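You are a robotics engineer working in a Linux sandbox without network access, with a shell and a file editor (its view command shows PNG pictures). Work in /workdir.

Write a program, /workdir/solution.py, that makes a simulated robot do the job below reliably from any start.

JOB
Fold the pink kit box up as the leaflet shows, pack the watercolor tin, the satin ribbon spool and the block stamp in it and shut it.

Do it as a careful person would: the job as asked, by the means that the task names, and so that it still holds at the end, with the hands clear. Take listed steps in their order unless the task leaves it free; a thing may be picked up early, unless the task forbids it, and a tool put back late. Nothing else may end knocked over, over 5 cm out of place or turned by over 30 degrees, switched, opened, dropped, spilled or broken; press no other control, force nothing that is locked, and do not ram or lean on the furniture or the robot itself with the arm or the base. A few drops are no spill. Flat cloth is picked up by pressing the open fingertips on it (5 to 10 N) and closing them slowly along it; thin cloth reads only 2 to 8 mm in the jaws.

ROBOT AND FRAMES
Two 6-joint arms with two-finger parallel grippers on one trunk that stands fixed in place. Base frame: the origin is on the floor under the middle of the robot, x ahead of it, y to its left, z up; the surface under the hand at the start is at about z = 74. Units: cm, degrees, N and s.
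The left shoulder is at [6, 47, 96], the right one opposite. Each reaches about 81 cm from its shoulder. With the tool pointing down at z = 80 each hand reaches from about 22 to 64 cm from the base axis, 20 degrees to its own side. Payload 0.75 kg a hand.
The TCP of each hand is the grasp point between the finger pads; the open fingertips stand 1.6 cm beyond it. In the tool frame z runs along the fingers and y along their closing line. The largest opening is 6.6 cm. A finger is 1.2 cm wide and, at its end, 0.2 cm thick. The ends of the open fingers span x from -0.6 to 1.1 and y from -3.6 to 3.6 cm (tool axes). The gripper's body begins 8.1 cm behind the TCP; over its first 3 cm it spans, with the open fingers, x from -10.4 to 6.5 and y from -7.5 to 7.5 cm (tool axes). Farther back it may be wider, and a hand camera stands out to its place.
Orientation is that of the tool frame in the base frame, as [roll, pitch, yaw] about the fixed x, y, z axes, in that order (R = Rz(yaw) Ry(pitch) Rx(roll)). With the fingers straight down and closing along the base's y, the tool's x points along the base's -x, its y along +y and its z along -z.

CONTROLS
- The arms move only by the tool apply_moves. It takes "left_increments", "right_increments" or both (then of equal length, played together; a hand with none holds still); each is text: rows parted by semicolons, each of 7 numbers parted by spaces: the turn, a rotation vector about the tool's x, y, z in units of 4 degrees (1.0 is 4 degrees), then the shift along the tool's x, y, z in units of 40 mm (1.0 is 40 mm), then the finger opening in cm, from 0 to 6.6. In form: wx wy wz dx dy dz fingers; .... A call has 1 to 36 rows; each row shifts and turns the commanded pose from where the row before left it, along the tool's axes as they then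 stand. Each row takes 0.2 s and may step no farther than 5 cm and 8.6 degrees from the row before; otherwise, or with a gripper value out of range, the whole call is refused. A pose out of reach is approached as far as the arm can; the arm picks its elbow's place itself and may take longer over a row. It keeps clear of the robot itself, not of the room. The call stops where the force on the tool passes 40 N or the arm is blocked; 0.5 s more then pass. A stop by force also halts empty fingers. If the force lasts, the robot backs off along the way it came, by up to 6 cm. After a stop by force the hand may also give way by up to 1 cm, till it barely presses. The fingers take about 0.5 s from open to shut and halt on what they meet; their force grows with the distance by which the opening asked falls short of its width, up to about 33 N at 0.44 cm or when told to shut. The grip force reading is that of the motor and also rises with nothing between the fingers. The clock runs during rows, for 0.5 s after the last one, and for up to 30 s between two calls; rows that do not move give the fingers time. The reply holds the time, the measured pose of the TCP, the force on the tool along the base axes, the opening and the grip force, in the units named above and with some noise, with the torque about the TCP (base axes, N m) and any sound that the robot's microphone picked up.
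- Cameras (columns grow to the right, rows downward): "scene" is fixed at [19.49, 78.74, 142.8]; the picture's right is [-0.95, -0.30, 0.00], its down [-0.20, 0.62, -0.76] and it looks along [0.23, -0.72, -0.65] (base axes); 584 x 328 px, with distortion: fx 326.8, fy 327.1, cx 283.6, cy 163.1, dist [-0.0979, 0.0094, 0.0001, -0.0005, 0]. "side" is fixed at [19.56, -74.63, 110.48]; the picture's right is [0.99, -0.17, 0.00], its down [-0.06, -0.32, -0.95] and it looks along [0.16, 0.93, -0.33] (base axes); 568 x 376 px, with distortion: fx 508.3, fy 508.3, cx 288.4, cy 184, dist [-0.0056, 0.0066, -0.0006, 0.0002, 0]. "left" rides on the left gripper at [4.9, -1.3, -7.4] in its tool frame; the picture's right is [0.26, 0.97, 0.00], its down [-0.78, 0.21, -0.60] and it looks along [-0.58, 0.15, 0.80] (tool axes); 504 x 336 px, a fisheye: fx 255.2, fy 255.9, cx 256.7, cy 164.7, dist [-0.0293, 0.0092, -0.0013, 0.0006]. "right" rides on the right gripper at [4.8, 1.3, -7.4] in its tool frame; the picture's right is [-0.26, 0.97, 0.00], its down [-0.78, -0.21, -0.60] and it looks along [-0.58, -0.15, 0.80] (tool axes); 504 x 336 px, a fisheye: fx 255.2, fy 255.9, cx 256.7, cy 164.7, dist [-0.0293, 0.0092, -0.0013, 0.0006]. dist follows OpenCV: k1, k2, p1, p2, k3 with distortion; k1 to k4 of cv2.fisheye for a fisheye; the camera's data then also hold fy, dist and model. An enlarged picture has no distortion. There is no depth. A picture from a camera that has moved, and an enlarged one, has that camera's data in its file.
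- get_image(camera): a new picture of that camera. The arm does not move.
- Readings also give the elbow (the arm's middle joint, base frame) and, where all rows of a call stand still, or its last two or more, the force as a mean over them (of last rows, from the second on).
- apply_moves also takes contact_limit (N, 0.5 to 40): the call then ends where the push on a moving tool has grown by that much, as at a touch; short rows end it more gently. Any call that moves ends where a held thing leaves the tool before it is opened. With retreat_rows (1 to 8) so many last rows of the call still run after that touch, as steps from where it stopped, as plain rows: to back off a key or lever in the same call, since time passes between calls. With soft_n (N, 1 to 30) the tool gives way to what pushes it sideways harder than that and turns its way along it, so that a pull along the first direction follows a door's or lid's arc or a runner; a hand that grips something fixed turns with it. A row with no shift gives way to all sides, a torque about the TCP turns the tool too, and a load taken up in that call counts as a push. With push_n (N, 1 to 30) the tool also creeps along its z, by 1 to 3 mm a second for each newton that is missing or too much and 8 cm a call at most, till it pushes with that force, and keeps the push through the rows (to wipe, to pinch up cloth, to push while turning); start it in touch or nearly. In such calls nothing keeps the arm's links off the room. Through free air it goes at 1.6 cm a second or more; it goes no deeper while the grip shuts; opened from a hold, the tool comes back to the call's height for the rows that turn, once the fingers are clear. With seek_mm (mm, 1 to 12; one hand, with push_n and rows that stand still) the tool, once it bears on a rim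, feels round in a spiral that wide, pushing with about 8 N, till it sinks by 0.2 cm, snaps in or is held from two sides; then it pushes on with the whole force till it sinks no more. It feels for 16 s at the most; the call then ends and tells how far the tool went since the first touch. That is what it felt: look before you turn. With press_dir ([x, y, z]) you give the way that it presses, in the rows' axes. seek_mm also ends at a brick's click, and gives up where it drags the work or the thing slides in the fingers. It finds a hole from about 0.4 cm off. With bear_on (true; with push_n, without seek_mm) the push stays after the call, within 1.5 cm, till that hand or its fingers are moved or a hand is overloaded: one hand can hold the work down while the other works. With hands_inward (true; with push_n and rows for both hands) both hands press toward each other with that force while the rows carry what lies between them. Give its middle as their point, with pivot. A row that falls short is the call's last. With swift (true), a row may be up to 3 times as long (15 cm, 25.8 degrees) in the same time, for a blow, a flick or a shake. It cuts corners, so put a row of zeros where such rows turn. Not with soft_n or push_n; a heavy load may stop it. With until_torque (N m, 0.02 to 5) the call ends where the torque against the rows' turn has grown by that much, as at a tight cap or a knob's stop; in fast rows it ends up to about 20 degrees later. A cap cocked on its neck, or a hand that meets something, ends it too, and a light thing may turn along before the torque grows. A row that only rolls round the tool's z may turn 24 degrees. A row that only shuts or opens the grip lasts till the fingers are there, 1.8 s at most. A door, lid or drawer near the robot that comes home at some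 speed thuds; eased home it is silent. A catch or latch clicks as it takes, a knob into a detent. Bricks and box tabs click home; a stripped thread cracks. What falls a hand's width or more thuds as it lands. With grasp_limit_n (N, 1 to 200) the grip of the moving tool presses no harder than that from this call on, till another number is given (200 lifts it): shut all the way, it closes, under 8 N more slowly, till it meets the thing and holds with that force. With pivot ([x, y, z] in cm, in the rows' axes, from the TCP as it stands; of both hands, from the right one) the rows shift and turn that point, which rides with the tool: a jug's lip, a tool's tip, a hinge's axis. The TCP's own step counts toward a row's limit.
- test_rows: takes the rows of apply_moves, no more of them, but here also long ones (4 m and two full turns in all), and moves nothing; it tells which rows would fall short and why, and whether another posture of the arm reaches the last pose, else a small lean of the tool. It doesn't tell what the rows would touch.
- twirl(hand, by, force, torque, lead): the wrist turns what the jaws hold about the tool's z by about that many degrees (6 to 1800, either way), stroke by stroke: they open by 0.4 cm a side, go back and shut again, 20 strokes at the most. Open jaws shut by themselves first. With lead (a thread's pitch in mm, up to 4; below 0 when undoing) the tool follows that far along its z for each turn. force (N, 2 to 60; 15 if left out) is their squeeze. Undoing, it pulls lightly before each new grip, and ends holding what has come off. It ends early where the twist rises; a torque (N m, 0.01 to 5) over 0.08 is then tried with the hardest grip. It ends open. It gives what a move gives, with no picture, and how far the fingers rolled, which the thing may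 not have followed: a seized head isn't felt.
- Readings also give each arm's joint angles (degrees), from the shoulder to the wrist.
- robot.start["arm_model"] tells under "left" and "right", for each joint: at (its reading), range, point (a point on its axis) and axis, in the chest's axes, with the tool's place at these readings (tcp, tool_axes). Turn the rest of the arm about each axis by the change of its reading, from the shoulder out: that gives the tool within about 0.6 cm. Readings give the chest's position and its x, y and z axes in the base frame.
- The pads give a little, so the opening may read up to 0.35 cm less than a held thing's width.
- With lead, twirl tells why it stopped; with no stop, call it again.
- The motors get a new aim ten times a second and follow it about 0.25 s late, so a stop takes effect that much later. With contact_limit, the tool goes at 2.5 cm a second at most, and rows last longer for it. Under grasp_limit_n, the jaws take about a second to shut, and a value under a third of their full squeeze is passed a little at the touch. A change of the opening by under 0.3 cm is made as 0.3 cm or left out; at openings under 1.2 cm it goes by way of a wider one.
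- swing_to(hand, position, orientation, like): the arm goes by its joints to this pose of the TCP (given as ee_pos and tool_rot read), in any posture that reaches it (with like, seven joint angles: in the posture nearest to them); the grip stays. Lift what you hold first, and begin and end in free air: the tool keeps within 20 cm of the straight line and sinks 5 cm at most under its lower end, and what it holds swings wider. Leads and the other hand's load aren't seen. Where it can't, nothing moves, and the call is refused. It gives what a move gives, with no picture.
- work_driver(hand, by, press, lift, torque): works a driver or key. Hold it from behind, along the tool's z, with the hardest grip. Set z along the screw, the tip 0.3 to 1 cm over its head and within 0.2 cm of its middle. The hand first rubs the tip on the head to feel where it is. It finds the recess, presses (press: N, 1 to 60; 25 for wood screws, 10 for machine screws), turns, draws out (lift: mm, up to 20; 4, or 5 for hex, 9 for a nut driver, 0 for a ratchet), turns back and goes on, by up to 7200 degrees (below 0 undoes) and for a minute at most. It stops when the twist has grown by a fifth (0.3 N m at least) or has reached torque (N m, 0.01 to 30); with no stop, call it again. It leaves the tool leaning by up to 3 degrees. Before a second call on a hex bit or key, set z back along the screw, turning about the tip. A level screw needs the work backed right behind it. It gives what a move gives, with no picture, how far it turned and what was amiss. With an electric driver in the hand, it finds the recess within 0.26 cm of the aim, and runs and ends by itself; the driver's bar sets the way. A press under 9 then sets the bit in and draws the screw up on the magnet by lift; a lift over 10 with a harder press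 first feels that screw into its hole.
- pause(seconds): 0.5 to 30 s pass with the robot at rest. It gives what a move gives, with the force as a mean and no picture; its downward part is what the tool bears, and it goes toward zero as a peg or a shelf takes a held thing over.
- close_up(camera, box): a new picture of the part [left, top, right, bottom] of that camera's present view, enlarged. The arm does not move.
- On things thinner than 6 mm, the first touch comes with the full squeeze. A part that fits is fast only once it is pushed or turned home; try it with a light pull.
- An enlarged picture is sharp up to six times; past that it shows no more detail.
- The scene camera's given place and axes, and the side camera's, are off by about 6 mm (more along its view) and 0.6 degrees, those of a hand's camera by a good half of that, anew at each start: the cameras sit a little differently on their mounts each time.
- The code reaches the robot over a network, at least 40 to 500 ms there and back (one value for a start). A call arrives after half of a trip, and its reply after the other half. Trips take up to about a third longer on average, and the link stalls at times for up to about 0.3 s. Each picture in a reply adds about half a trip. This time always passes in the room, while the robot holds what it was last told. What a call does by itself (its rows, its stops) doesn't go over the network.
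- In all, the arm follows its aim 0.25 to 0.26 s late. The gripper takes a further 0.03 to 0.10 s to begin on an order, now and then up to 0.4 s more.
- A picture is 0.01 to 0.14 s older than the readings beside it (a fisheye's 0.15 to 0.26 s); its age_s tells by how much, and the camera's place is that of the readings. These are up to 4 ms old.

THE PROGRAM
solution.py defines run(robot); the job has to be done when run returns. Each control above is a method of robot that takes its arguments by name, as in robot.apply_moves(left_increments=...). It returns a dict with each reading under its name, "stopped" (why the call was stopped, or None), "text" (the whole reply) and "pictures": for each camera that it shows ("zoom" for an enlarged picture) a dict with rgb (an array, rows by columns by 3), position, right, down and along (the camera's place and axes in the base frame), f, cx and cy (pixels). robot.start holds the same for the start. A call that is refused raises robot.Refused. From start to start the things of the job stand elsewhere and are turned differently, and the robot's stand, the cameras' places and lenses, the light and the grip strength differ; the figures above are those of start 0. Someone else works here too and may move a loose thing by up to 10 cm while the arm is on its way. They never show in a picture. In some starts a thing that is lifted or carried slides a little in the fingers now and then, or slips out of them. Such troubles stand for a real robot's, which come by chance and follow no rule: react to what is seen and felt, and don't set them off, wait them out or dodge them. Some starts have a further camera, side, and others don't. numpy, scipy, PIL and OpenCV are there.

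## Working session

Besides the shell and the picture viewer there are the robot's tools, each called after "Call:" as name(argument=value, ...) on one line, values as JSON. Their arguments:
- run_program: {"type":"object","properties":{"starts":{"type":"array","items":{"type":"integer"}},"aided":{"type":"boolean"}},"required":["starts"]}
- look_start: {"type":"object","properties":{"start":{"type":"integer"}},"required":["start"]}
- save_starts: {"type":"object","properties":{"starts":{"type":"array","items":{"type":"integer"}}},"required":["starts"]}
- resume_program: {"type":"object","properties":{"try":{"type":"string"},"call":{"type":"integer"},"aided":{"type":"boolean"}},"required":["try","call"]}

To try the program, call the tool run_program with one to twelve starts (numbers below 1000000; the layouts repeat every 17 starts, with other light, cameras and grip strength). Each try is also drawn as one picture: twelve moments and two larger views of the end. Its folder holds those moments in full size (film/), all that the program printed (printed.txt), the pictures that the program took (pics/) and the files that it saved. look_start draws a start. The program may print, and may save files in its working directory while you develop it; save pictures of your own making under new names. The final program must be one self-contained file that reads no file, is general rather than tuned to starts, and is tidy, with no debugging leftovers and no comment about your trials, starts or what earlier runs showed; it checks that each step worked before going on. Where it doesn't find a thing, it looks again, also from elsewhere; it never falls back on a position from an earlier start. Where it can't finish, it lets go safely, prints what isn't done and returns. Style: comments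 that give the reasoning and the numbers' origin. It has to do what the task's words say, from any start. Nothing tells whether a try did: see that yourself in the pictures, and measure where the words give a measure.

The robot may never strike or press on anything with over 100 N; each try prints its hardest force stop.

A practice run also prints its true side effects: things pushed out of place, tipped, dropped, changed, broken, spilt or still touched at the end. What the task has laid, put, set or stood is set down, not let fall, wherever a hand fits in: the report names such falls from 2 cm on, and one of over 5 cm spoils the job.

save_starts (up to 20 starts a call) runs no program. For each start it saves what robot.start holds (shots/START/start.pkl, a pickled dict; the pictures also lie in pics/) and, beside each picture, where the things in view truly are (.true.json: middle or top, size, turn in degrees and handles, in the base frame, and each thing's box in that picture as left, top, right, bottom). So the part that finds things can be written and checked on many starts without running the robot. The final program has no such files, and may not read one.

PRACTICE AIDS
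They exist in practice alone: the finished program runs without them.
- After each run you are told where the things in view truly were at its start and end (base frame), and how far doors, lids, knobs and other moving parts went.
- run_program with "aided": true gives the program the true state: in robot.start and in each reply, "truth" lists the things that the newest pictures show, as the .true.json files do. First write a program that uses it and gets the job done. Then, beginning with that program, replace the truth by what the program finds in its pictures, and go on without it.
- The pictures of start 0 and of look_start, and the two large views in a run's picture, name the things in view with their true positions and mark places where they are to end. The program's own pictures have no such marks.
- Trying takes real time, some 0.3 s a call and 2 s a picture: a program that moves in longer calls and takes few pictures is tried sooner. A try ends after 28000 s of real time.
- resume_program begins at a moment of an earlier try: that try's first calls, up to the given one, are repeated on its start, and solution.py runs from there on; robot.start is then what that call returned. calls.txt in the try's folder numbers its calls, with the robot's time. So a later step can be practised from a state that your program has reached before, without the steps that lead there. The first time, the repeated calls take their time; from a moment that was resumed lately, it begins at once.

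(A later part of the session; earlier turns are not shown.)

Call:
run_program(starts=[0], aided=true)

```text
start 0: the program ran to its end; ended at 6 s after 11 calls; force stops 0; side effects: none; picture: runs/002_start0/film.png
truly, at the start (base frame, cm): pink kit box middle [34.3, 12.3, 74.1], turned 0.0 degrees; watercolor tin middle [30.4, -16.0, 74.8], turned 59.0 degrees; pink kit box inside top [34.3, 12.5, 74.3], turned 0.0 degrees; satin ribbon spool middle [50.9, -9.7, 74.8], turned -133.0 degrees; block stamp middle [52.4, -24.3, 74.8], turned -85.0 degrees; pink kit box inner wall middle [34.3, -5.5, 74.1], turned to -0.0 degrees (shut 90.0, open 0.0); pink kit box wall top middle [34.3, -2.0, 74.1], turned to -0.0 degrees (shut 90.0, open 0.0); pink kit box front wall middle [34.3, 1.5, 74.1], turned to -0.0 degrees (shut 90.0, open 0.0); pink kit box left side middle [22.5, 12.3, 74.1], turned to -0.0 degrees (shut 90.0, open 0.0); pink kit box left front ear middle [22.5, 2.0, 74.1], turned to -0.0 degrees (shut 90.0, open 0.0); pink kit box left back ear middle [22.5, 22.6, 74.1], turned to 0.0 degrees (shut 90.0, open 0.0); pink kit box back wall middle [34.3, 23.1, 74.1], turned to -0.0 degrees (shut 90.0, open 0.0); pink kit box right front ear middle [46.1, 2.0, 74.1], turned to -0.0 degrees (shut 90.0, open 0.0); pink kit box right side middle [46.1, 12.3, 74.1], turned to -0.0 degrees (shut 90.0, open 0.0); pink kit box right back ear middle [46.1, 22.6, 74.1], turned to 0.0 degrees (shut 90.0, open 0.0); pink kit box left lid wing middle [23.7, 33.8, 74.1], turned to 0.0 degrees (shut 90.0, open 0.0)
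truly, at the end (base frame, cm): pink kit box middle [34.3, 12.3, 74.1], turned 0.0 degrees; watercolor tin middle [30.4, -16.0, 74.8], turned 59.0 degrees; pink kit box inside top [34.3, 12.5, 74.3], turned 0.0 degrees; satin ribbon spool middle [50.9, -9.7, 74.8], turned -133.0 degrees; block stamp middle [52.4, -24.3, 74.8], turned -85.0 degrees; pink kit box inner wall middle [34.3, -5.5, 74.1], turned to -0.0 degrees (shut 90.0, open 0.0); pink kit box wall top middle [34.3, -2.0, 74.1], turned to -0.0 degrees (shut 90.0, open 0.0); pink kit box front wall middle [34.3, 1.5, 74.1], turned to -0.0 degrees (shut 90.0, open 0.0); pink kit box left side middle [22.5, 12.3, 74.1], turned to -0.0 degrees (shut 90.0, open 0.0); pink kit box left front ear middle [22.5, 2.0, 74.1], turned to -0.0 degrees (shut 90.0, open 0.0); pink kit box left back ear middle [22.5, 22.6, 74.1], turned to 0.0 degrees (shut 90.0, open 0.0); pink kit box right front ear middle [46.1, 2.0, 74.1], turned to -0.0 degrees (shut 90.0, open 0.0); pink kit box back wall middle [34.3, 23.1, 74.1], turned to -0.0 degrees (shut 90.0, open 0.0); pink kit box right side middle [46.1, 12.3, 74.1], turned to -0.0 degrees (shut 90.0, open 0.0); pink kit box right back ear middle [46.1, 22.6, 74.1], turned to 0.0 degrees (shut 90.0, open 0.0); pink kit box left lid wing middle [23.7, 33.8, 74.1], turned to 0.0 degrees (shut 90.0, open 0.0)
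truly, parts that move: pink kit box inner wall turns from 90 (shut) to 0 (open) degrees: -0 at the start, -0 to -0 on the way, -0 at the end; pink kit box wall top turns from 90 (shut) to 0 (open) degrees: -0 at the start, -0 to -0 on the way, -0 at the end; pink kit box front wall turns from 90 (shut) to 0 (open) degrees: -0 at the start, -0 to -0 on the way, -0 at the end; pink kit box left side turns from 90 (shut) to 0 (open) degrees: -0 at the start, -0 to -0 on the way, -0 at the end; pink kit box left front ear turns from 90 (shut) to 0 (open) degrees: -0 at the start, -0 to -0 on the way, -0 at the end; pink kit box left back ear turns from 90 (shut) to 0 (open) degrees: 0 at the start, 0 to 0 on the way, 0 at the end; pink kit box back wall turns from 90 (shut) to 0 (open) degrees: -0 at the start, -0 to -0 on the way, -0 at the end; pink kit box right front ear turns from 90 (shut) to 0 (open) degrees: -0 at the start, -0 to -0 on the way, -0 at the end
: [34.3, 12.5, 74.3], "size": [14.6, 11.6], "yaw": 0.0}, {"name": "satin ribbon spool", "centre": [50.9, -9.7, 74.8], "size": [5.2, 5.2, 1.6], "yaw": -133.0, "tilt": 0, "foot_top_z": [74.0, 75.6]}, {"name": "block stamp", "centre": [52.4, -24.3, 74.8], "size": [5.5, 3.6, 1.7], "yaw": -85.0, "tilt": 0, "foot_top_z": [74.0, 75.7]}, {"name": "pink kit box inner wall", "centre": [34.3, -5.5, 74.1], "handles": [[34.3, -7.8, 74.1]], "moves": "turns", "axis": [-1.0, 0.0, 0.0], "pivot": [34.3, -2.3, 74.1], "now": -0.0, "shut_open": [90.0, 0.0]}, {"name": "pink kit box wall top", "centre": [34.3, -2.0, 74.1], "moves": "turns", "axis": [-1.0, 0.0, 0.0], "pivot": [34.3, -1.7, 74.1], "now": -0.0, "shut_open": [90.0, 0.0]}, {"name": "pink kit box front wall", "centre": [34.3, 1.5, 74.1], "moves": "turns", "axis": [-1.0, 0.0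, 0.0], "pivot": [34.3, 4.6, 74.1], "now": -0.0, "shut_open": [90.0, 0.0]}, {"name": "pink kit box left side", "centre": [22.5, 12.3, 74.1], "moves": "turns", "axis": [0.0, 1.0, 0.0], "pivot": [25.6, 12.3, 74.1], "now": -0.0, "shut_open": [90.0, 0.0]}, {"name": "pink kit box left front ear", "centre": [22.5, 2.0, 74.1], "handles": [[23.7, -0.2, 74.1]], "moves": "turns", "axis": [-1.0, 0.0, 0.0], "pivot": [22.4, 5.0, 74.1], "now": -0.0, "shut_open": [90.0, 0.0]}, {"name": "pink kit box left back ear", "centre": [22.5, 22.6, 74.1], "handles": [[23.7, 24.8, 74.1]], "moves": "turns", "axis": [1.0, 0.0, 0.0], "pivot": [22.4, 19.6, 74.1], "now": 0.0, "shut_open": [90.0, 0.0]}, {"name": "pink kit box right front ear", "centre": [46.1, 2.0, 74.1], "handles": [[45.7, -0.2, 74.1]], "moves": "turns", "axis": [-1.0, 0.0, 0.0], "pivot": [46.2, 5.0, 74.1], "now": -0.0, "shut_open": [90.0, 0.0]}, {"name": "pink kit box back wall", "centre": [34.3, 23.1, 74.1], "moves": "turns", "axis": [1.0, 0.0, 0.0], "pivot": [34.3, 20.0, 74.1], "now": -0.0, "shut_open": [90.0, 0.0]}, {"name": "pink kit box right side", "centre": [46.1, 12.3, 74.1], "moves": "turns", "axis": [0.0, -1.0, 0.0], "pivot": [42.9, 12.3, 74.1], "now": -0.0, "shut_open": [90.0, 0.0]}, {"name": "pink kit box right back ear", "centre": [46.1, 22.6, 74.1], "handles": [[45.7, 24.8, 74.1]], "moves": "turns", "axis": [1.0, 0.0, 0.0], "pivot": [46.2, 19.6, 74.1], "now": 0.0, "shut_open": [90.0, 0.0]}, {"name": "pink kit box left lid wing", "centre": [23.7, 33.8, 74.1], "handles": [[21.4, 35.4, 74.1]], "moves": "turns", "axis": [0.0, 1.0, 0.0], "pivot": [26.1, 33.4, 74.1], "now": 0.0, "shut_open": [90.0, 0.0]}]
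```

```bash
cd /workdir; ls -R runs/002_start0; cut -c1-400 runs/002_start0/printed.txt | head -70; cat runs/002_start0/calls.txt
```

```text
runs/002_start0:
calls.txt
film
film.png
pics
printed.txt
solution.py

runs/002_start0/film:
00_0s.png
01_0s.png
02_0s.png
03_6s.png
04_6s.png
05_6s.png
06_6s.png
07_6s.png
08_6s.png
09_6s.png
10_6s.png
11_6s.png

runs/002_start0/pics:
000_left.json
000_left.png
000_right.json
000_right.png
000_scene.json
000_scene.png
000_side.json
000_side.png
001_zoom.json
001_zoom.png
002_zoom.json
002_zoom.png
003_zoom.json
003_zoom.png
004_zoom.json
004_zoom.png
005_zoom.json
005_zoom.png
006_zoom.json
006_zoom.png
007_zoom.json
007_zoom.png
008_zoom.json
008_zoom.png
009_zoom.json
009_zoom.png
010_zoom.json
010_zoom.png
['Refused', 'start']
[{"name": "pink kit box", "centre": [34.3, 12.3, 74.1], "size": [17.3, 15.3, 0.3], "yaw": 0.0, "tilt": 0, "foot_top_z": [74.0, 74.3]}, {"name": "watercolor tin", "centre": [30.4, -16.0, 74.8], "size": [10.0, 4.5, 1.6], "yaw": 59.0, "tilt": 0, "foot_top_z": [74.0, 75.6]}, {"name": "pink kit box inside", "top": [34.3, 12.5, 74.3], "size": [14.6, 11.6], "yaw": 0.0}, {"name": "satin ribbon spool", "ce
2.15 times; it has an f, cx and cy of its own
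{'position': array([ 19.56, -74.63, 110.48]), 'right': array([ 0.9851, -0.1723,  0.    ]), 'down': array([-0.0562, -0.3216, -0.9452]), 'along': array([ 0.1628,  0.9311, -0.3265]), 'f': 1093.2, 'cx': -62.3, 'cy': 309.5, 'age_s': 0.06} (377, 568, 3)
time_s: 6.1
left_ee_pos: [27.55, 8.67, 107.15]
left_tool_rot: [179.2, -0.5, 179.8]
left_force: [-3.1, 3.3, -2.8]
left_mean force: [-2.27, 3.66, -2.66]
left_wrist_torque: [-0.12, -0.15, 0.0]
left_finger_gap: 6.6
left_grip_force: 0.3
left_joint angles: [60.6, 17.3, 0.0, 64.6, 0.1, 99.0, 60.4]
left_elbow: [13.19, 34.29, 122.9]
right_ee_pos: [31.58, -15.74, 102.82]
right_tool_rot: [-179.3, -0.5, -179.8]
right_force: [-0.6, 0.3, -0.4]
right_mean force: [-0.53, -1.04, -0.37]
right_wrist_torque: [0.06, 0.07, 0.0]
right_finger_gap: 6.6
right_grip_force: 0.2
right_joint angles: [50.7, 9.4, 0.0, 84.1, 0.0, 87.4, 50.4]
right_elbow: [12.81, -38.7, 124.61]
left joints allow a turn about the tool's z of: [230.0, -110.0]
chest position: [0.01, -0.01, 95.99]
chest axes: [[1.0, 0.0, 0.0], [0.0, 1.0, 0.0], [0.0, 0.0, 1.0]]
dict_keys(['stopped', 'text', 'time_s', 'left_ee_pos', 'left_tool_rot', 'left_force', 'left_mean force', 'left_wrist_torque', 'left_finger_gap', 'left_grip_force', 'left_joint angles', 'left_elbow', 'right_ee_pos', 'right_tool_rot', 'right_force', 'right_mean force', 'right_wrist_torque', 'right_finger_gap', 'right_grip_force', 'right_joint angles', 'right_elbow', "left joints allow a turn about t
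dict_keys([])
[{"name": "pink kit box", "centre": [34.3, 12.3, 74.1], "size": [17.3, 15.3, 0.3], "yaw": 0.0, "tilt": 0, "foot_top_z": [74.0, 74.3]}, {"name": "watercolor tin", "centre": [30.4, -16.0, 74.8], "size": [10.0, 4.5, 1.6], "yaw": 59.0, "tilt": 0, "foot_top_z": [74.0, 75.6]}, {"name": "pink kit box inside", "top": [34.3, 12.5, 74.3], "size": [14.6, 11.6], "yaw": 0.0}, {"name": "satin ribbon spool", "ce
1 0.2 s close_up
2 0.7 s close_up
3 1.2 s close_up
4 1.7 s close_up
5 2.3 s close_up
6 2.8 s close_up
7 3.3 s close_up
8 3.8 s close_up
9 4.3 s close_up
10 4.8 s close_up
11 6.1 s apply_moves
```

View /workdir/runs/002_start0/pics/002_zoom.png

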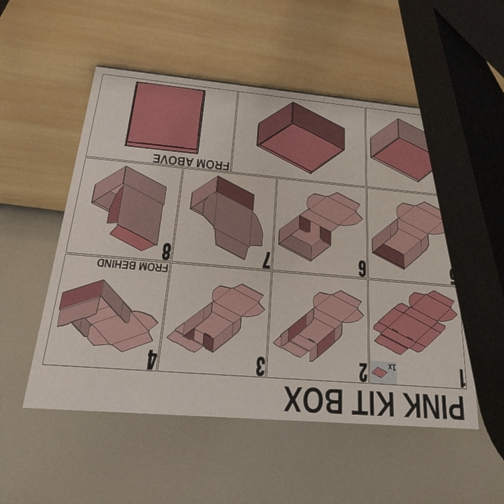

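View /workdir/runs/002_start0/pics/001_zoom.png

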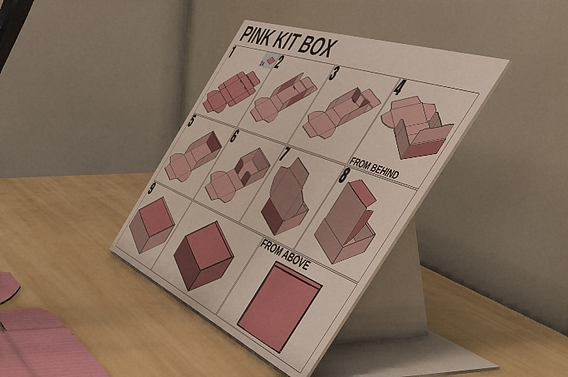

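View /workdir/runs/002_start0/pics/007_zoom.png

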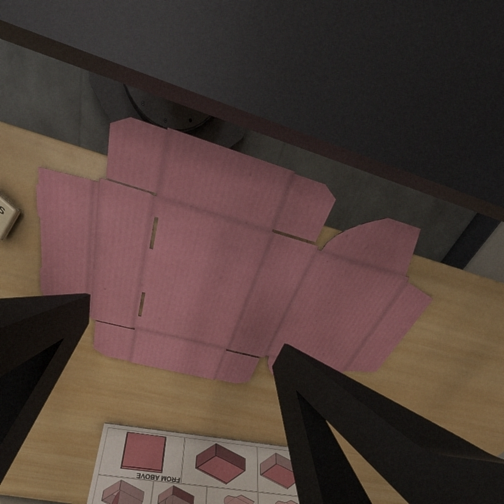

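```bash
cd /workdir; python3 -c "
import cv2, numpy as np
ims=[cv2.rotate(cv2.imread(f'runs/002_start0/pics/00{i}_zoom.png'),cv2.ROTATE_180) for i in (4,3,6,5)]
print([i.shape for i in ims])
ims=[cv2.resize(i,(800,600),interpolation=cv2.INTER_CUBIC) for i in ims]
cv2.imwrite('pics/leaf.png',np.vstack([np.hstack(ims[:2]),np.hstack(ims[2:])]))
"
```

```text
[(504, 504, 3), (504, 504, 3), (504, 504, 3), (504, 504, 3)]
```

View /workdir/pics/leaf.png

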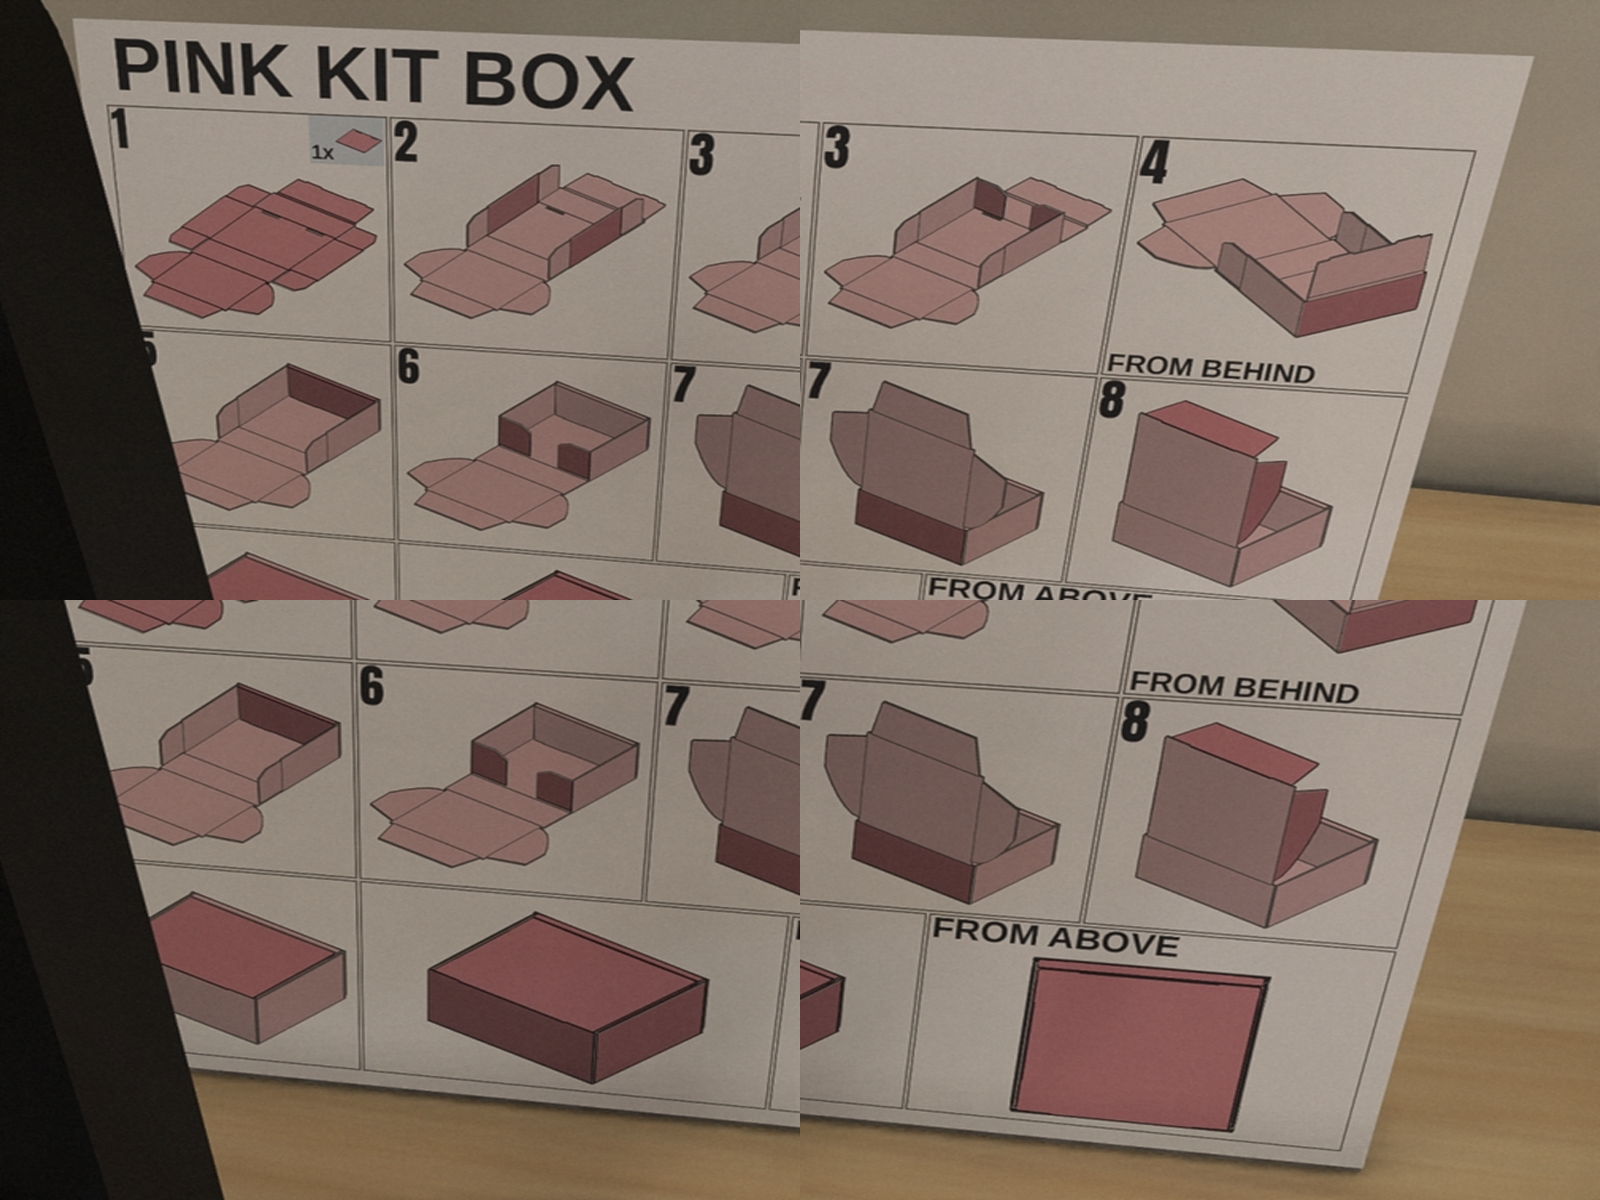

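```bash
mkdir -p /workdir/dev; cd /workdir
cat > solution.py <<'EOF'
import numpy as np, json, os, time
from scipy.spatial.transform import Rotation as Rot
def pose(r,h):
    return np.array(r[h+'_ee_pos']), Rot.from_euler('xyz', r[h+'_tool_rot'], degrees=True)
def rows(p0,R0,p1,R1,n,g):
    out=[];d=(R0.inv()*R1).as_rotvec()
    for i in range(n):
        Ri=R0*Rot.from_rotvec(d*i/n)
        out.append(' '.join('%.4f'%x for x in list(np.degrees(d/n)/4)+list(Ri.inv().apply((p1-p0)/n)/4)+[g]))
    return ';'.join(out)
def show(r,h):
    print(r['time_s'],r['stopped'],r[h+'_ee_pos'],r[h+'_tool_rot'],r[h+'_force'],r[h+'_joint angles'],r[h+'_finger_gap'])
def run(robot):
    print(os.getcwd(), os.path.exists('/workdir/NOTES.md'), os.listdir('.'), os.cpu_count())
    r=robot.start
    p,R=pose(r,'right')
    D=Rot.from_euler('xyz',[180,0,180],degrees=True)
    p1=np.array([36,-25,84.]); 
    t=time.time()
    r=robot.apply_moves(right_increments=rows(p,R,p1,D,12,6.6)); show(r,'right'); print(time.time()-t)
    for k in range(2):
        r=robot.apply_moves(right_increments='0 0 0 0 0 0 6.6'); show(r,'right')
    robot.get_image(camera='side')
    robot.close_up(camera='side',box=[230,60,480,330])
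    R2=Rot.from_euler('z',90,degrees=True)*D
    r=robot.apply_moves(right_increments=rows(p1,D,p1,R2,12,6.6)); show(r,'right')
    robot.get_image(camera='side')
    robot.close_up(camera='side',box=[230,60,480,330])
    robot.get_image(camera='right')
    r=robot.apply_moves(right_increments='0 0 0 0 0 0 0'); show(r,'right')
    robot.close_up(camera='side',box=[230,60,480,330])
    robot.get_image(camera='right')
    for k in range(6):
        r=robot.apply_moves(right_increments='0 0 0 0 0 0.05 0'); show(r,'right')
    for k in range(6):
        r=robot.apply_moves(right_increments='0 0 0 0 0 -0.05 0'); show(r,'right')
    print(robot.test_rows(right_increments='0 0 0 0 0 -0.05 0;0 0 0 -15 0 0 0'))
    p,R=pose(r,'left')
    r=robot.apply_moves(left_increments=rows(p,R,np.array([24,18,112.]),Rot.from_euler('y',15,degrees=True)*D,12,6.6)); show(r,'left')
    robot.get_image(camera='left')
    for b in ([60,40,250,260],[220,40,420,260],[60,40,420,260]):
        robot.close_up(camera='left',box=b)
    print(time.time()-t)
EOF
```

```text
(no output)
```

Call:
run_program(starts=[0])

```text
start 0: the program ran to its end; ended at 32 s after 30 calls; force stops 0; side effects: none; picture: runs/003_start0/film.png
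truly, at the start (base frame, cm): pink kit box middle [34.3, 12.3, 74.1], turned 0.0 degrees; watercolor tin middle [30.4, -16.0, 74.8], turned 59.0 degrees; pink kit box inside top [34.3, 12.5, 74.3], turned 0.0 degrees; satin ribbon spool middle [50.9, -9.7, 74.8], turned -133.0 degrees; block stamp middle [52.4, -24.3, 74.8], turned -85.0 degrees; pink kit box inner wall middle [34.3, -5.5, 74.1], turned to -0.0 degrees (shut 90.0, open 0.0); pink kit box wall top middle [34.3, -2.0, 74.1], turned to -0.0 degrees (shut 90.0, open 0.0); pink kit box front wall middle [34.3, 1.5, 74.1], turned to -0.0 degrees (shut 90.0, open 0.0); pink kit box left side middle [22.5, 12.3, 74.1], turned to -0.0 degrees (shut 90.0, open 0.0); pink kit box left front ear middle [22.5, 2.0, 74.1], turned to -0.0 degrees (shut 90.0, open 0.0); pink kit box left back ear middle [22.5, 22.6, 74.1], turned to 0.0 degrees (shut 90.0, open 0.0); pink kit box back wall middle [34.3, 23.1, 74.1], turned to -0.0 degrees (shut 90.0, open 0.0); pink kit box right front ear middle [46.1, 2.0, 74.1], turned to -0.0 degrees (shut 90.0, open 0.0); pink kit box right side middle [46.1, 12.3, 74.1], turned to -0.0 degrees (shut 90.0, open 0.0); pink kit box right back ear middle [46.1, 22.6, 74.1], turned to 0.0 degrees (shut 90.0, open 0.0); pink kit box left lid wing middle [23.7, 33.8, 74.1], turned to 0.0 degrees (shut 90.0, open 0.0)
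truly, at the end (base frame, cm): pink kit box middle [34.3, 12.3, 74.1], turned 0.0 degrees; watercolor tin middle [30.4, -16.0, 74.8], turned 59.0 degrees; pink kit box inside top [34.3, 12.5, 74.3], turned 0.0 degrees; satin ribbon spool middle [50.9, -9.7, 74.8], turned -133.0 degrees; block stamp middle [52.4, -24.3, 74.8], turned -85.0 degrees; pink kit box inner wall middle [34.3, -5.5, 74.1], turned to -0.0 degrees (shut 90.0, open 0.0); pink kit box wall top middle [34.3, -2.0, 74.1], turned to -0.0 degrees (shut 90.0, open 0.0); pink kit box front wall middle [34.3, 1.5, 74.1], turned to -0.0 degrees (shut 90.0, open 0.0); pink kit box right front ear middle [46.1, 2.0, 74.1], turned to -0.0 degrees (shut 90.0, open 0.0); pink kit box left front ear middle [22.5, 2.0, 74.1], turned to -0.0 degrees (shut 90.0, open 0.0); pink kit box left back ear middle [22.5, 22.6, 74.1], turned to 0.0 degrees (shut 90.0, open 0.0); pink kit box left side middle [22.5, 12.3, 74.1], turned to -0.0 degrees (shut 90.0, open 0.0); pink kit box back wall middle [34.3, 23.1, 74.1], turned to -0.0 degrees (shut 90.0, open 0.0); pink kit box right side middle [46.1, 12.3, 74.1], turned to -0.0 degrees (shut 90.0, open 0.0); pink kit box left lid wing middle [23.7, 33.8, 74.1], turned to 0.0 degrees (shut 90.0, open 0.0); pink kit box lid middle [34.3, 33.4, 74.1], turned to -0.0 degrees (shut 90.0, open 0.0)
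truly, parts that move: pink kit box inner wall turns from 90 (shut) to 0 (open) degrees: -0 at the start, -0 to -0 on the way, -0 at the end; pink kit box wall top turns from 90 (shut) to 0 (open) degrees: -0 at the start, -0 to -0 on the way, -0 at the end; pink kit box front wall turns from 90 (shut) to 0 (open) degrees: -0 at the start, -0 to -0 on the way, -0 at the end; pink kit box left side turns from 90 (shut) to 0 (open) degrees: -0 at the start, -0 to -0 on the way, -0 at the end; pink kit box left front ear turns from 90 (shut) to 0 (open) degrees: -0 at the start, -0 to -0 on the way, -0 at the end; pink kit box left back ear turns from 90 (shut) to 0 (open) degrees: 0 at the start, 0 to 0 on the way, 0 at the end; pink kit box back wall turns from 90 (shut) to 0 (open) degrees: -0 at the start, -0 to -0 on the way, -0 at the end; pink kit box right front ear turns from 90 (shut) to 0 (open) degrees: -0 at the start, -0 to -0 on the way, -0 at the end
79.5, 0.3, -179.9] [1.6, 1.5, 3.9] [36.5, 16.1, 0.0, 112.3, 0.3, 51.1, 36.2] 6.6
1.9269342422485352
4.2 None [36.26, -24.51, 84.52] [179.5, 0.3, -179.9] [0.8, 1.0, 3.8] [36.5, 16.1, 0.0, 112.4, 0.3, 51.1, 36.2] 6.6
5.3 None [36.24, -24.55, 84.5] [179.6, 0.2, -179.9] [1.1, 0.5, 3.5] [36.5, 16.1, 0.0, 112.4, 0.3, 51.1, 36.1] 6.6
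9.5 None [36.02, -24.78, 84.18] [-179.9, 0.3, -90.6] [0.0, -0.7, 2.0] [36.4, 16.2, 0.0, 113.1, 0.2, 50.5, -53.2] 6.6
12.8 None [36.0, -24.76, 84.16] [180.0, 0.4, -89.9] [-2.7, -1.5, -0.3] [36.4, 16.2, 0.0, 113.1, 0.3, 50.5, -54.0] 0.0
14.8 None [36.04, -24.79, 84.08] [179.9, 0.3, -90.0] [-3.5, -1.5, 4.1] [36.4, 16.3, 0.0, 113.1, 0.4, 50.4, -54.0] 0.0
15.9 None [36.11, -24.71, 84.05] [-179.9, 0.5, -90.0] [0.3, -0.4, 2.9] [36.4, 16.4, 0.0, 113.1, 0.4, 50.2, -54.0] 0.0
17.0 None [36.14, -24.67, 83.84] [-179.8, 0.5, -90.0] [0.5, 0.2, 4.3] [36.3, 16.7, 0.0, 113.1, 0.4, 49.8, -54.0] 0.0
18.0 None [36.19, -24.65, 83.79] [-179.7, 0.6, -90.0] [0.1, 0.6, 3.8] [36.3, 16.8, 0.0, 113.1, 0.4, 49.6, -54.0] 0.0
19.1 None [36.23, -24.65, 83.51] [-179.8, 0.6, -90.0] [0.9, 0.6, 4.5] [36.3, 17.2, 0.0, 113.2, 0.4, 49.2, -54.0] 0.0
20.1 None [36.18, -24.73, 83.36] [-179.7, 0.6, -90.0] [0.9, 1.5, 4.2] [36.3, 17.2, 0.0, 113.4, 0.4, 48.8, -54.0] 0.0
21.2 None [36.15, -24.76, 83.24] [-179.9, 0.5, -90.1] [1.2, 0.4, 1.2] [36.3, 17.4, 0.0, 113.5, 0.4, 48.8, -54.0] 0.0
22.2 None [36.08, -24.8, 83.23] [179.9, 0.4, -90.1] [1.2, -0.1, -0.9] [36.3, 17.4, 0.0, 113.5, 0.4, 49.0, -54.0] 0.0
23.3 None [35.98, -24.87, 83.23] [179.7, 0.2, -90.1] [0.8, 0.7, -2.5] [36.3, 17.4, 0.0, 113.5, 0.4, 49.3, -54.0] 0.0
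24.3 None [35.88, -24.93, 83.26] [179.4, 0.0, -90.1] [1.8, 1.2, -4.1] [36.3, 17.4, 0.0, 113.5, 0.4, 49.6, -54.0] 0.0
25.4 None [35.84, -24.96, 83.28] [179.3, -0.1, -90.1] [4.2, 2.9, -7.0] [36.3, 17.4, 0.0, 113.5, 0.4, 49.8, -54.0] 0.0
26.4 None [35.84, -24.99, 83.51] [179.3, -0.1, -90.1] [2.9, 2.3, -6.1] [36.3, 17.0, 0.0, 113.5, 0.4, 50.2, -54.0] 0.0
{'stopped': None, 'text': 'right hand would fall short: row 2 (row 2: joint 2 at its end (1 is at the shoulder); short by 30.2 cm and 0.0 degrees; no clear posture reaches the last pose from here)', 'right hand would fall short': 'row 2 (row 2: joint 2 at its end (1 is at the shoulder); short by 30.2 cm and 0.0 degrees; no clear posture reaches the last pose from here)', 'pictures': {}}
30.0 None [24.19, 17.72, 111.63] [-179.9, -14.9, -180.0] [6.5, -8.9, 4.0] [51.4, 3.8, 0.0, 75.9, 12.4, 109.3, 54.6] 6.6
25.39310908317566
```

```bash
cd /workdir; head -3 runs/003_start0/printed.txt; ls runs/003_start0/pics | grep png | tr '\n' ' '; cat > dev/mont.py <<'EOF'
import sys, cv2, numpy as np
# usage: mont.py out cols width files...
out, cols, w = sys.argv[1], int(sys.argv[2]), int(sys.argv[3])
ims=[]
for f in sys.argv[4:]:
    im=cv2.imread(f); s=w/im.shape[1]
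    im=cv2.resize(im,(w,int(im.shape[0]*s)),interpolation=cv2.INTER_AREA if s<1 else cv2.INTER_CUBIC)
    if np.percentile(im,95)<200: im=np.clip(255*(im/ max(np.percentile(im,99),120))**0.8,0,255).astype(np.uint8)
    cv2.putText(im,f.split('/')[-1][:-4],(4,14),0,0.5,(0,255,255),1); ims.append(im)
rows=[]
for i in range(0,len(ims),cols):
    r=ims[i:i+cols]; h=max(x.shape[0] for x in r)
    r=[np.pad(x,((0,h-x.shape[0]),(0,0),(0,0))) for x in r]+[np.zeros((h,w,3),np.uint8)]*(cols-len(r))
    rows.append(np.hstack(r))
cv2.imwrite(out,np.vstack(rows))
EOF
python3 dev/mont.py pics/m.png 3 568 $(ls runs/003_start0/pics/*.png | grep -v 000_)
```

```text
/workdir/runs/003_start0 True ['.link', 'solution.py', 'printed.txt', 'pics'] 2
3.1 None [36.27, -24.51, 84.57] [179.5, 0.3, -179.9] [1.6, 1.5, 3.9] [36.5, 16.1, 0.0, 112.3, 0.3, 51.1, 36.2] 6.6
1.9269342422485352
000_left.png 000_right.png 000_scene.png 000_side.png 005_side.png 006_zoom.png 008_side.png 009_zoom.png 011_right.png 013_zoom.png 014_right.png 032_left.png 033_zoom.png 034_zoom.png 035_zoom.png 
```

View /workdir/pics/m.png

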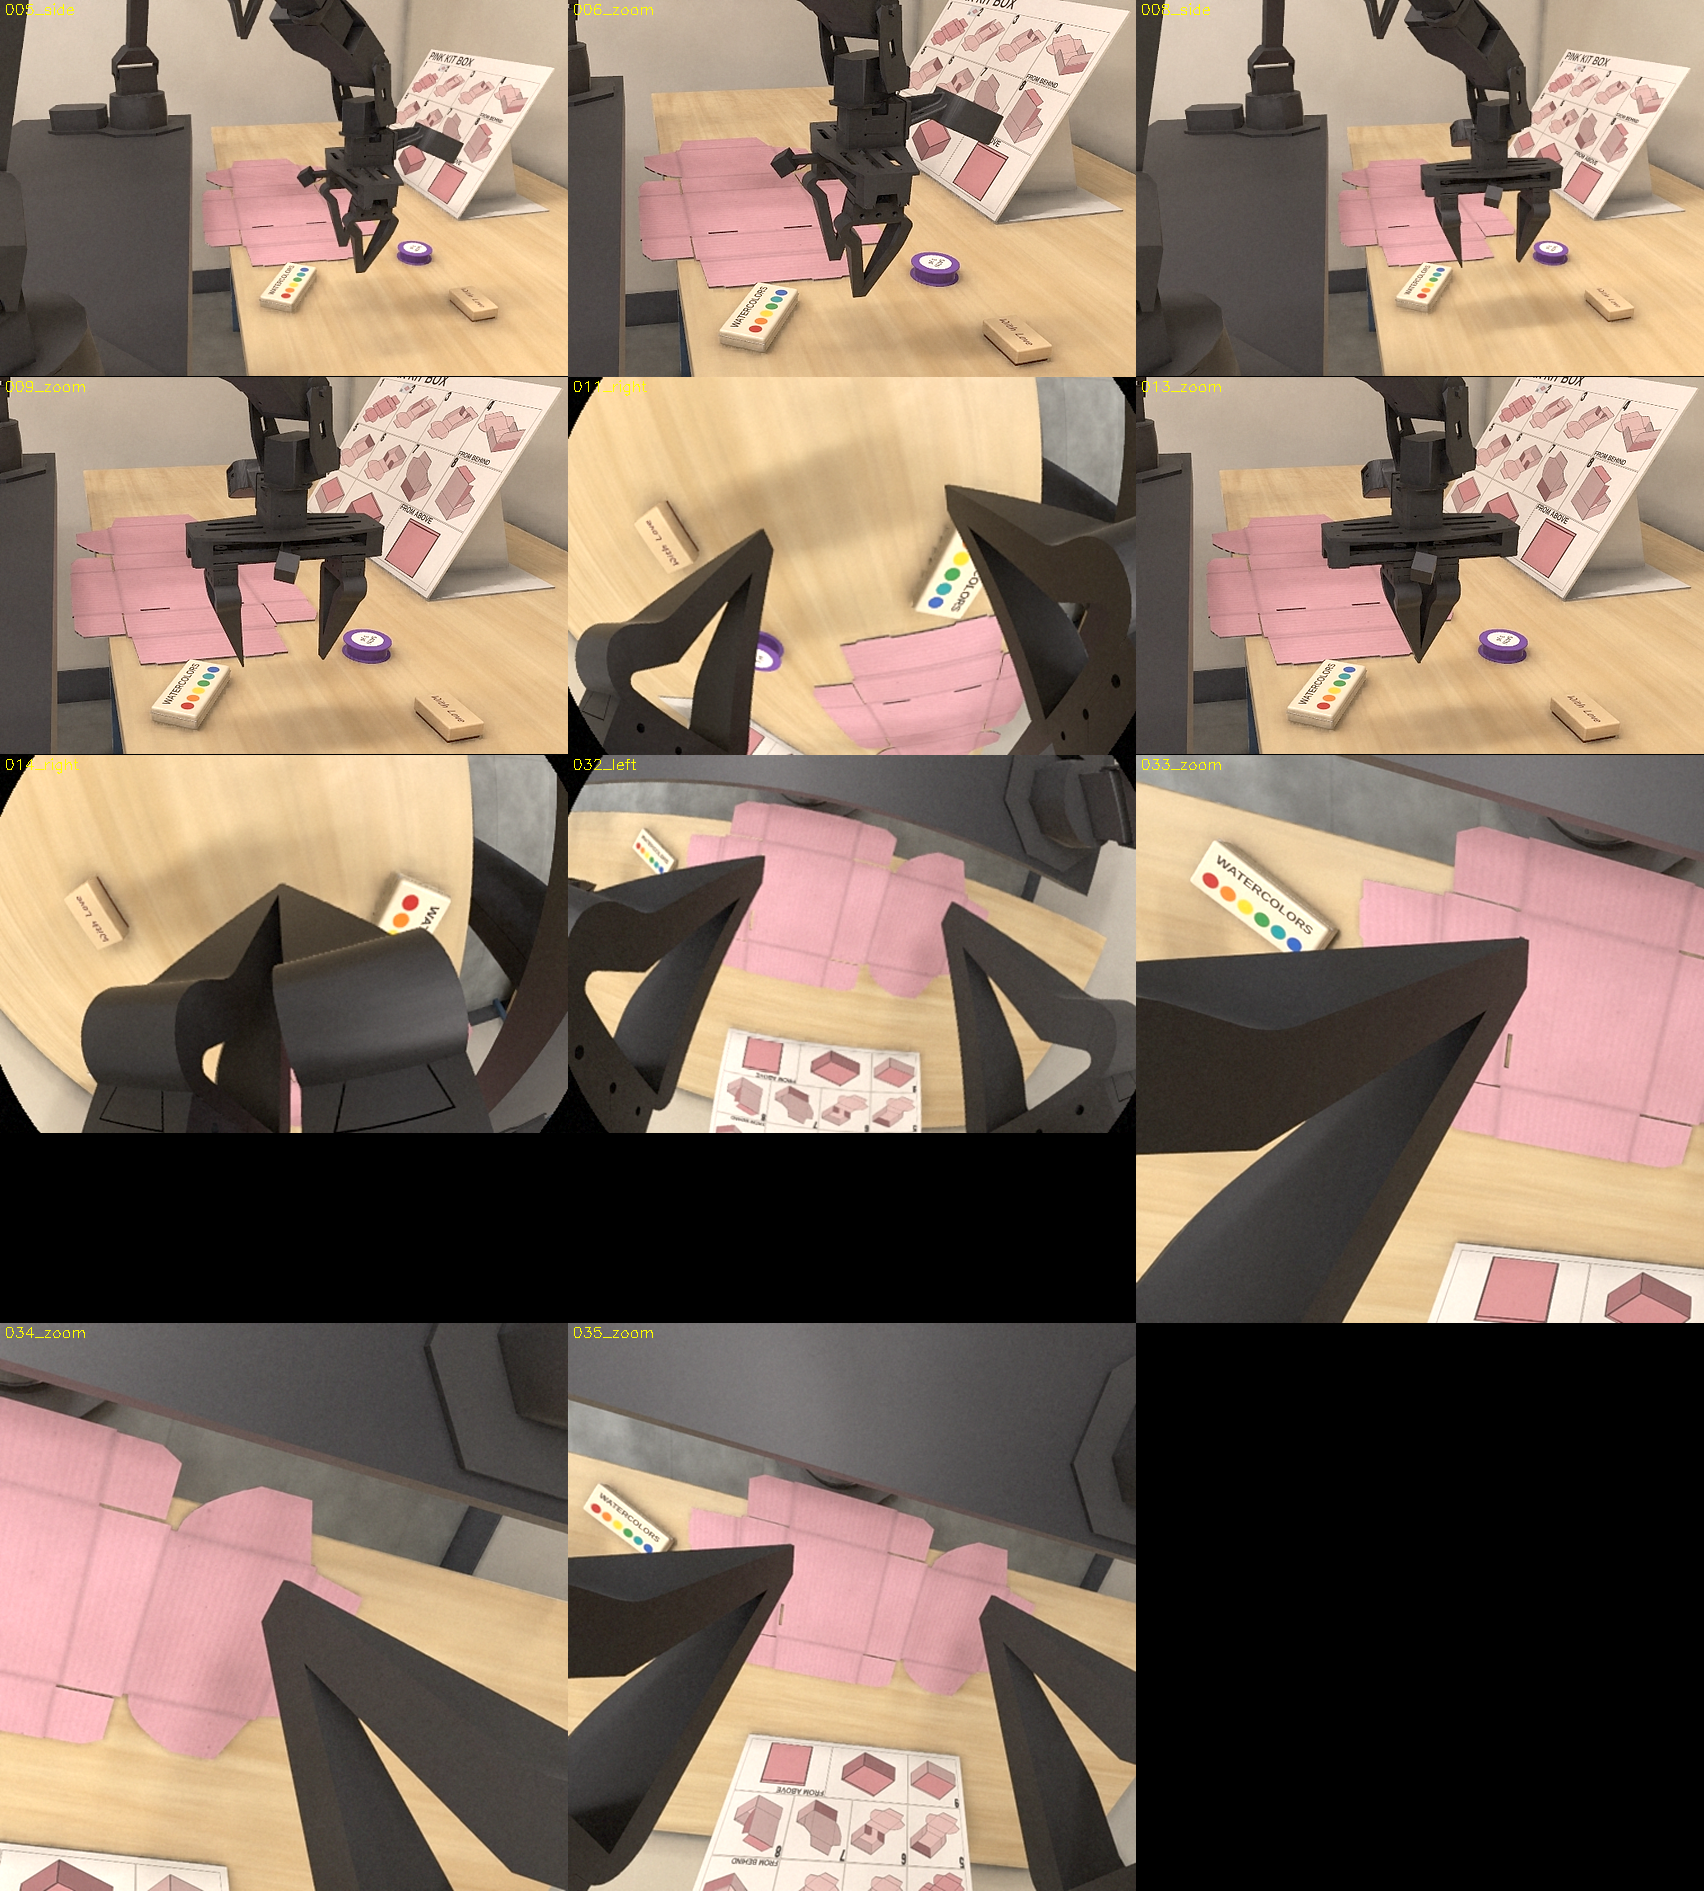

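```bash
cd /workdir; cat > dev/geo0.py <<'EOF'
import json,pickle,numpy as np,collections
acc=collections.defaultdict(list)
for s in range(17):
    T={}
    for c in ['scene','left','right','side']:
        for t in json.load(open(f'shots/{s}/pics/000_{c}.true.json'))['things']: T[t['name']]=t
    b=T['pink kit box']; a=np.radians(b['yaw'])
    R=np.array([[np.cos(a),-np.sin(a),0],[np.sin(a),np.cos(a),0],[0,0,1]])
    for n,t in T.items():
        if 'pivot' in t:
            for k in ('pivot','centre'): acc[n[13:],k].append(R.T@(np.array(t[k])-b['centre']))
            acc[n[13:],'axis'].append(R.T@t['axis'])
            if 'handles' in t: acc[n[13:],'h'].append(R.T@(np.array(t['handles'][0])-b['centre']))
            acc[n[13:],'so'].append(t['shut_open'])
for n in sorted({k[0] for k in acc}):
    print(n, len(acc[n,'pivot']), *[f"{k}={np.round(np.mean(acc[n,k],0),2)}" for k in ('pivot','centre','axis','h','so') if acc[n,k]])
EOF
python3 dev/geo0.py
cat > solution.py <<'EOF'
import numpy as np, json, os, time
from scipy.spatial.transform import Rotation as Rot
def pose(r,h):
    return np.array(r[h+'_ee_pos']), Rot.from_euler('xyz', r[h+'_tool_rot'], degrees=True)
def rows(p0,R0,p1,R1,n,g):
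    out=[];d=(R0.inv()*R1).as_rotvec()
    for i in range(n):
        Ri=R0*Rot.from_rotvec(d*i/n)
        out.append(' '.join('%.4f'%x for x in list(np.degrees(d/n)/4)+list(Ri.inv().apply((p1-p0)/n)/4)+[g]))
    return ';'.join(out)
def box(pic,pts):
    import cv2
    R=np.array([pic['right'],pic['down'],pic['along']]); X=(np.array(pts)-pic['position'])@R.T
    u=X[:,:2]/X[:,2:]*pic['f']+[pic['cx'],pic['cy']]
    return [float(x) for x in list(u.min(0))+list(u.max(0))]
def run(robot):
    r=robot.start
    D=Rot.from_euler('xyz',[180,0,180],degrees=True)
    p,R=pose(r,'left')
    r=robot.apply_moves(left_increments=rows(p,R,np.array([30,-5,112.]),D,12,6.6))
    pic=robot.start['pictures']['scene']
    for y0,y1 in ((-14,46),(-14,12),(0,26),(20,46)):
        robot.close_up(camera='scene',box=box(pic,[[x,y,74] for x in (26,62) for y in (y0,y1)]))
EOF
```

```text
back wall 17 pivot=[-0.02  7.67  0.  ] centre=[-0.02 10.84  0.  ] axis=[1. 0. 0.] so=[90.  0.]
front wall 16 pivot=[-0.01 -7.65  0.  ] centre=[-1.000e-02 -1.081e+01  0.000e+00] axis=[-1. -0.  0.] so=[90.  0.]
inner wall 17 pivot=[ 1.000e-02 -1.462e+01  0.000e+00] centre=[-1.000e-02 -1.776e+01  0.000e+00] axis=[-1. -0.  0.] h=[-1.000e-02 -2.006e+01  0.000e+00] so=[90.  0.]
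left back ear 17 pivot=[-11.89   7.34   0.  ] centre=[-11.81  10.28   0.  ] axis=[1. 0. 0.] h=[-10.6   12.53   0.  ] so=[90.  0.]
left front ear 17 pivot=[-11.9   -7.32   0.  ] centre=[-11.81 -10.25   0.  ] axis=[-1. -0.  0.] h=[-10.59 -12.51   0.  ] so=[90.  0.]
left lid wing 14 pivot=[-8.21 21.14  0.  ] centre=[-10.61  21.49   0.  ] axis=[-0.  1.  0.] h=[-12.92  23.08   0.  ] so=[90.  0.]
left side 16 pivot=[-8.68  0.02  0.  ] centre=[-11.83   0.     0.  ] axis=[-0.  1.  0.] so=[90.  0.]
lid 12 pivot=[-1.000e-02  1.397e+01  0.000e+00] centre=[-1.000e-02  2.111e+01  0.000e+00] axis=[1. 0. 0.] so=[90.  0.]
lid flap 1 pivot=[ 0.28 28.26  0.  ] centre=[ 0.24 30.93  0.  ] axis=[ 1.   -0.01  0.  ] h=[ 0.26 32.97  0.  ] so=[90.  0.]
right back ear 14 pivot=[11.87  7.33  0.  ] centre=[11.8  10.26  0.  ] axis=[ 1. -0.  0.] h=[11.38 12.52  0.  ] so=[90.  0.]
right front ear 11 pivot=[11.86 -7.32  0.  ] centre=[ 11.78 -10.26   0.  ] axis=[-1.  0.  0.] h=[ 11.35 -12.51   0.  ] so=[90.  0.]
right lid wing 1 pivot=[ 8.37 21.12  0.  ] centre=[10.79 21.42  0.  ] axis=[-0.01 -1.    0.  ] h=[13.06 22.99  0.  ] so=[90.  0.]
right side 15 pivot=[ 8.63 -0.    0.  ] centre=[11.8 -0.   0. ] axis=[-0. -1.  0.] so=[90.  0.]
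wall top 17 pivot=[-1.000e-02 -1.395e+01  0.000e+00] centre=[-1.00e-02 -1.43e+01  0.00e+00] axis=[-1. -0.  0.] so=[90.  0.]
```

Call:
run_program(starts=[8])

```text
start 8: the program crashed; ended at 2 s after 2 calls; force stops 0; side effects: none; picture: runs/004_start8/film.png
truly, at the start (base frame, cm): pink kit box middle [44.2, 10.5, 74.1], turned -7.0 degrees; watercolor tin middle [56.1, -33.9, 74.8], turned -48.0 degrees; pink kit box inside top [44.2, 10.7, 74.3], turned -7.0 degrees; satin ribbon spool middle [58.5, -19.9, 74.8], turned -115.0 degrees; block stamp middle [41.5, -21.3, 74.8], turned 42.0 degrees; pink kit box left front ear middle [31.1, 1.9, 74.1], turned to -0.0 degrees (shut 90.0, open 0.0); pink kit box inner wall middle [41.9, -7.1, 74.1], turned to -0.0 degrees (shut 90.0, open 0.0); pink kit box left side middle [32.4, 12.0, 74.1], turned to -0.0 degrees (shut 90.0, open 0.0); pink kit box wall top middle [42.3, -3.7, 74.1], turned to -0.0 degrees (shut 90.0, open 0.0); pink kit box front wall middle [42.8, -0.2, 74.1], turned to -0.0 degrees (shut 90.0, open 0.0); pink kit box left back ear middle [33.8, 22.2, 74.1], turned to 0.0 degrees (shut 90.0, open 0.0); pink kit box right front ear middle [54.5, -1.2, 74.1], turned to -0.0 degrees (shut 90.0, open 0.0); pink kit box back wall middle [45.5, 21.3, 74.1], turned to -0.0 degrees (shut 90.0, open 0.0); pink kit box right side middle [55.9, 9.0, 74.1], turned to -0.0 degrees (shut 90.0, open 0.0); pink kit box left lid wing middle [36.4, 33.2, 74.1], turned to 0.0 degrees (shut 90.0, open 0.0); pink kit box right back ear middle [57.2, 19.2, 74.1], turned to 0.0 degrees (shut 90.0, open 0.0)
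truly, at the end (base frame, cm): pink kit box middle [44.2, 10.5, 74.1], turned -7.0 degrees; watercolor tin middle [56.1, -33.9, 74.8], turned -48.0 degrees; pink kit box inside top [44.2, 10.7, 74.3], turned -7.0 degrees; satin ribbon spool middle [58.5, -19.9, 74.8], turned -115.0 degrees; block stamp middle [41.5, -21.3, 74.8], turned 42.0 degrees; pink kit box inner wall middle [41.9, -7.1, 74.1], turned to -0.0 degrees (shut 90.0, open 0.0); pink kit box left front ear middle [31.1, 1.9, 74.1], turned to -0.0 degrees (shut 90.0, open 0.0); pink kit box wall top middle [42.3, -3.7, 74.1], turned to -0.0 degrees (shut 90.0, open 0.0); pink kit box left side middle [32.4, 12.0, 74.1], turned to -0.0 degrees (shut 90.0, open 0.0); pink kit box front wall middle [42.8, -0.2, 74.1], turned to -0.0 degrees (shut 90.0, open 0.0); pink kit box right front ear middle [54.5, -1.2, 74.1], turned to -0.0 degrees (shut 90.0, open 0.0); pink kit box left back ear middle [33.8, 22.2, 74.1], turned to 0.0 degrees (shut 90.0, open 0.0); pink kit box back wall middle [45.5, 21.3, 74.1], turned to -0.0 degrees (shut 90.0, open 0.0); pink kit box right side middle [55.9, 9.0, 74.1], turned to -0.0 degrees (shut 90.0, open 0.0)
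truly, parts that move: pink kit box left front ear turns from 90 (shut) to 0 (open) degrees: -0 at the start, -0 to -0 on the way, -0 at the end; pink kit box inner wall turns from 90 (shut) to 0 (open) degrees: -0 at the start, -0 to -0 on the way, -0 at the end; pink kit box left side turns from 90 (shut) to 0 (open) degrees: -0 at the start, -0 to -0 on the way, -0 at the end; pink kit box wall top turns from 90 (shut) to 0 (open) degrees: -0 at the start, -0 to -0 on the way, -0 at the end; pink kit box front wall turns from 90 (shut) to 0 (open) degrees: -0 at the start, -0 to -0 on the way, -0 at the end; pink kit box left back ear turns from 90 (shut) to 0 (open) degrees: 0 at the start, 0 to 0 on the way, 0 at the end; pink kit box right front ear turns from 90 (shut) to 0 (open) degrees: -0 at the start, -0 to -0 on the way, -0 at the end; pink kit box back wall turns from 90 (shut) to 0 (open) degrees: -0 at the start, -0 to -0 on the way, -0 at the end
Traceback (most recent call last):
  File "solution.py", line 23, in run
    robot.close_up(camera='scene',box=box(pic,[[x,y,74] for x in (26,62) for y in (y0,y1)]))
    ~~~~~~~~~~~~~~^^^^^^^^^^^^^^^^^^^^^^^^^^^^^^^^^^^^^^^^^^^^^^^^^^^^^^^^^^^^^^^^^^^^^^^^^^
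Refused: 332.36307661329664 is not a number from 0 to 328
```

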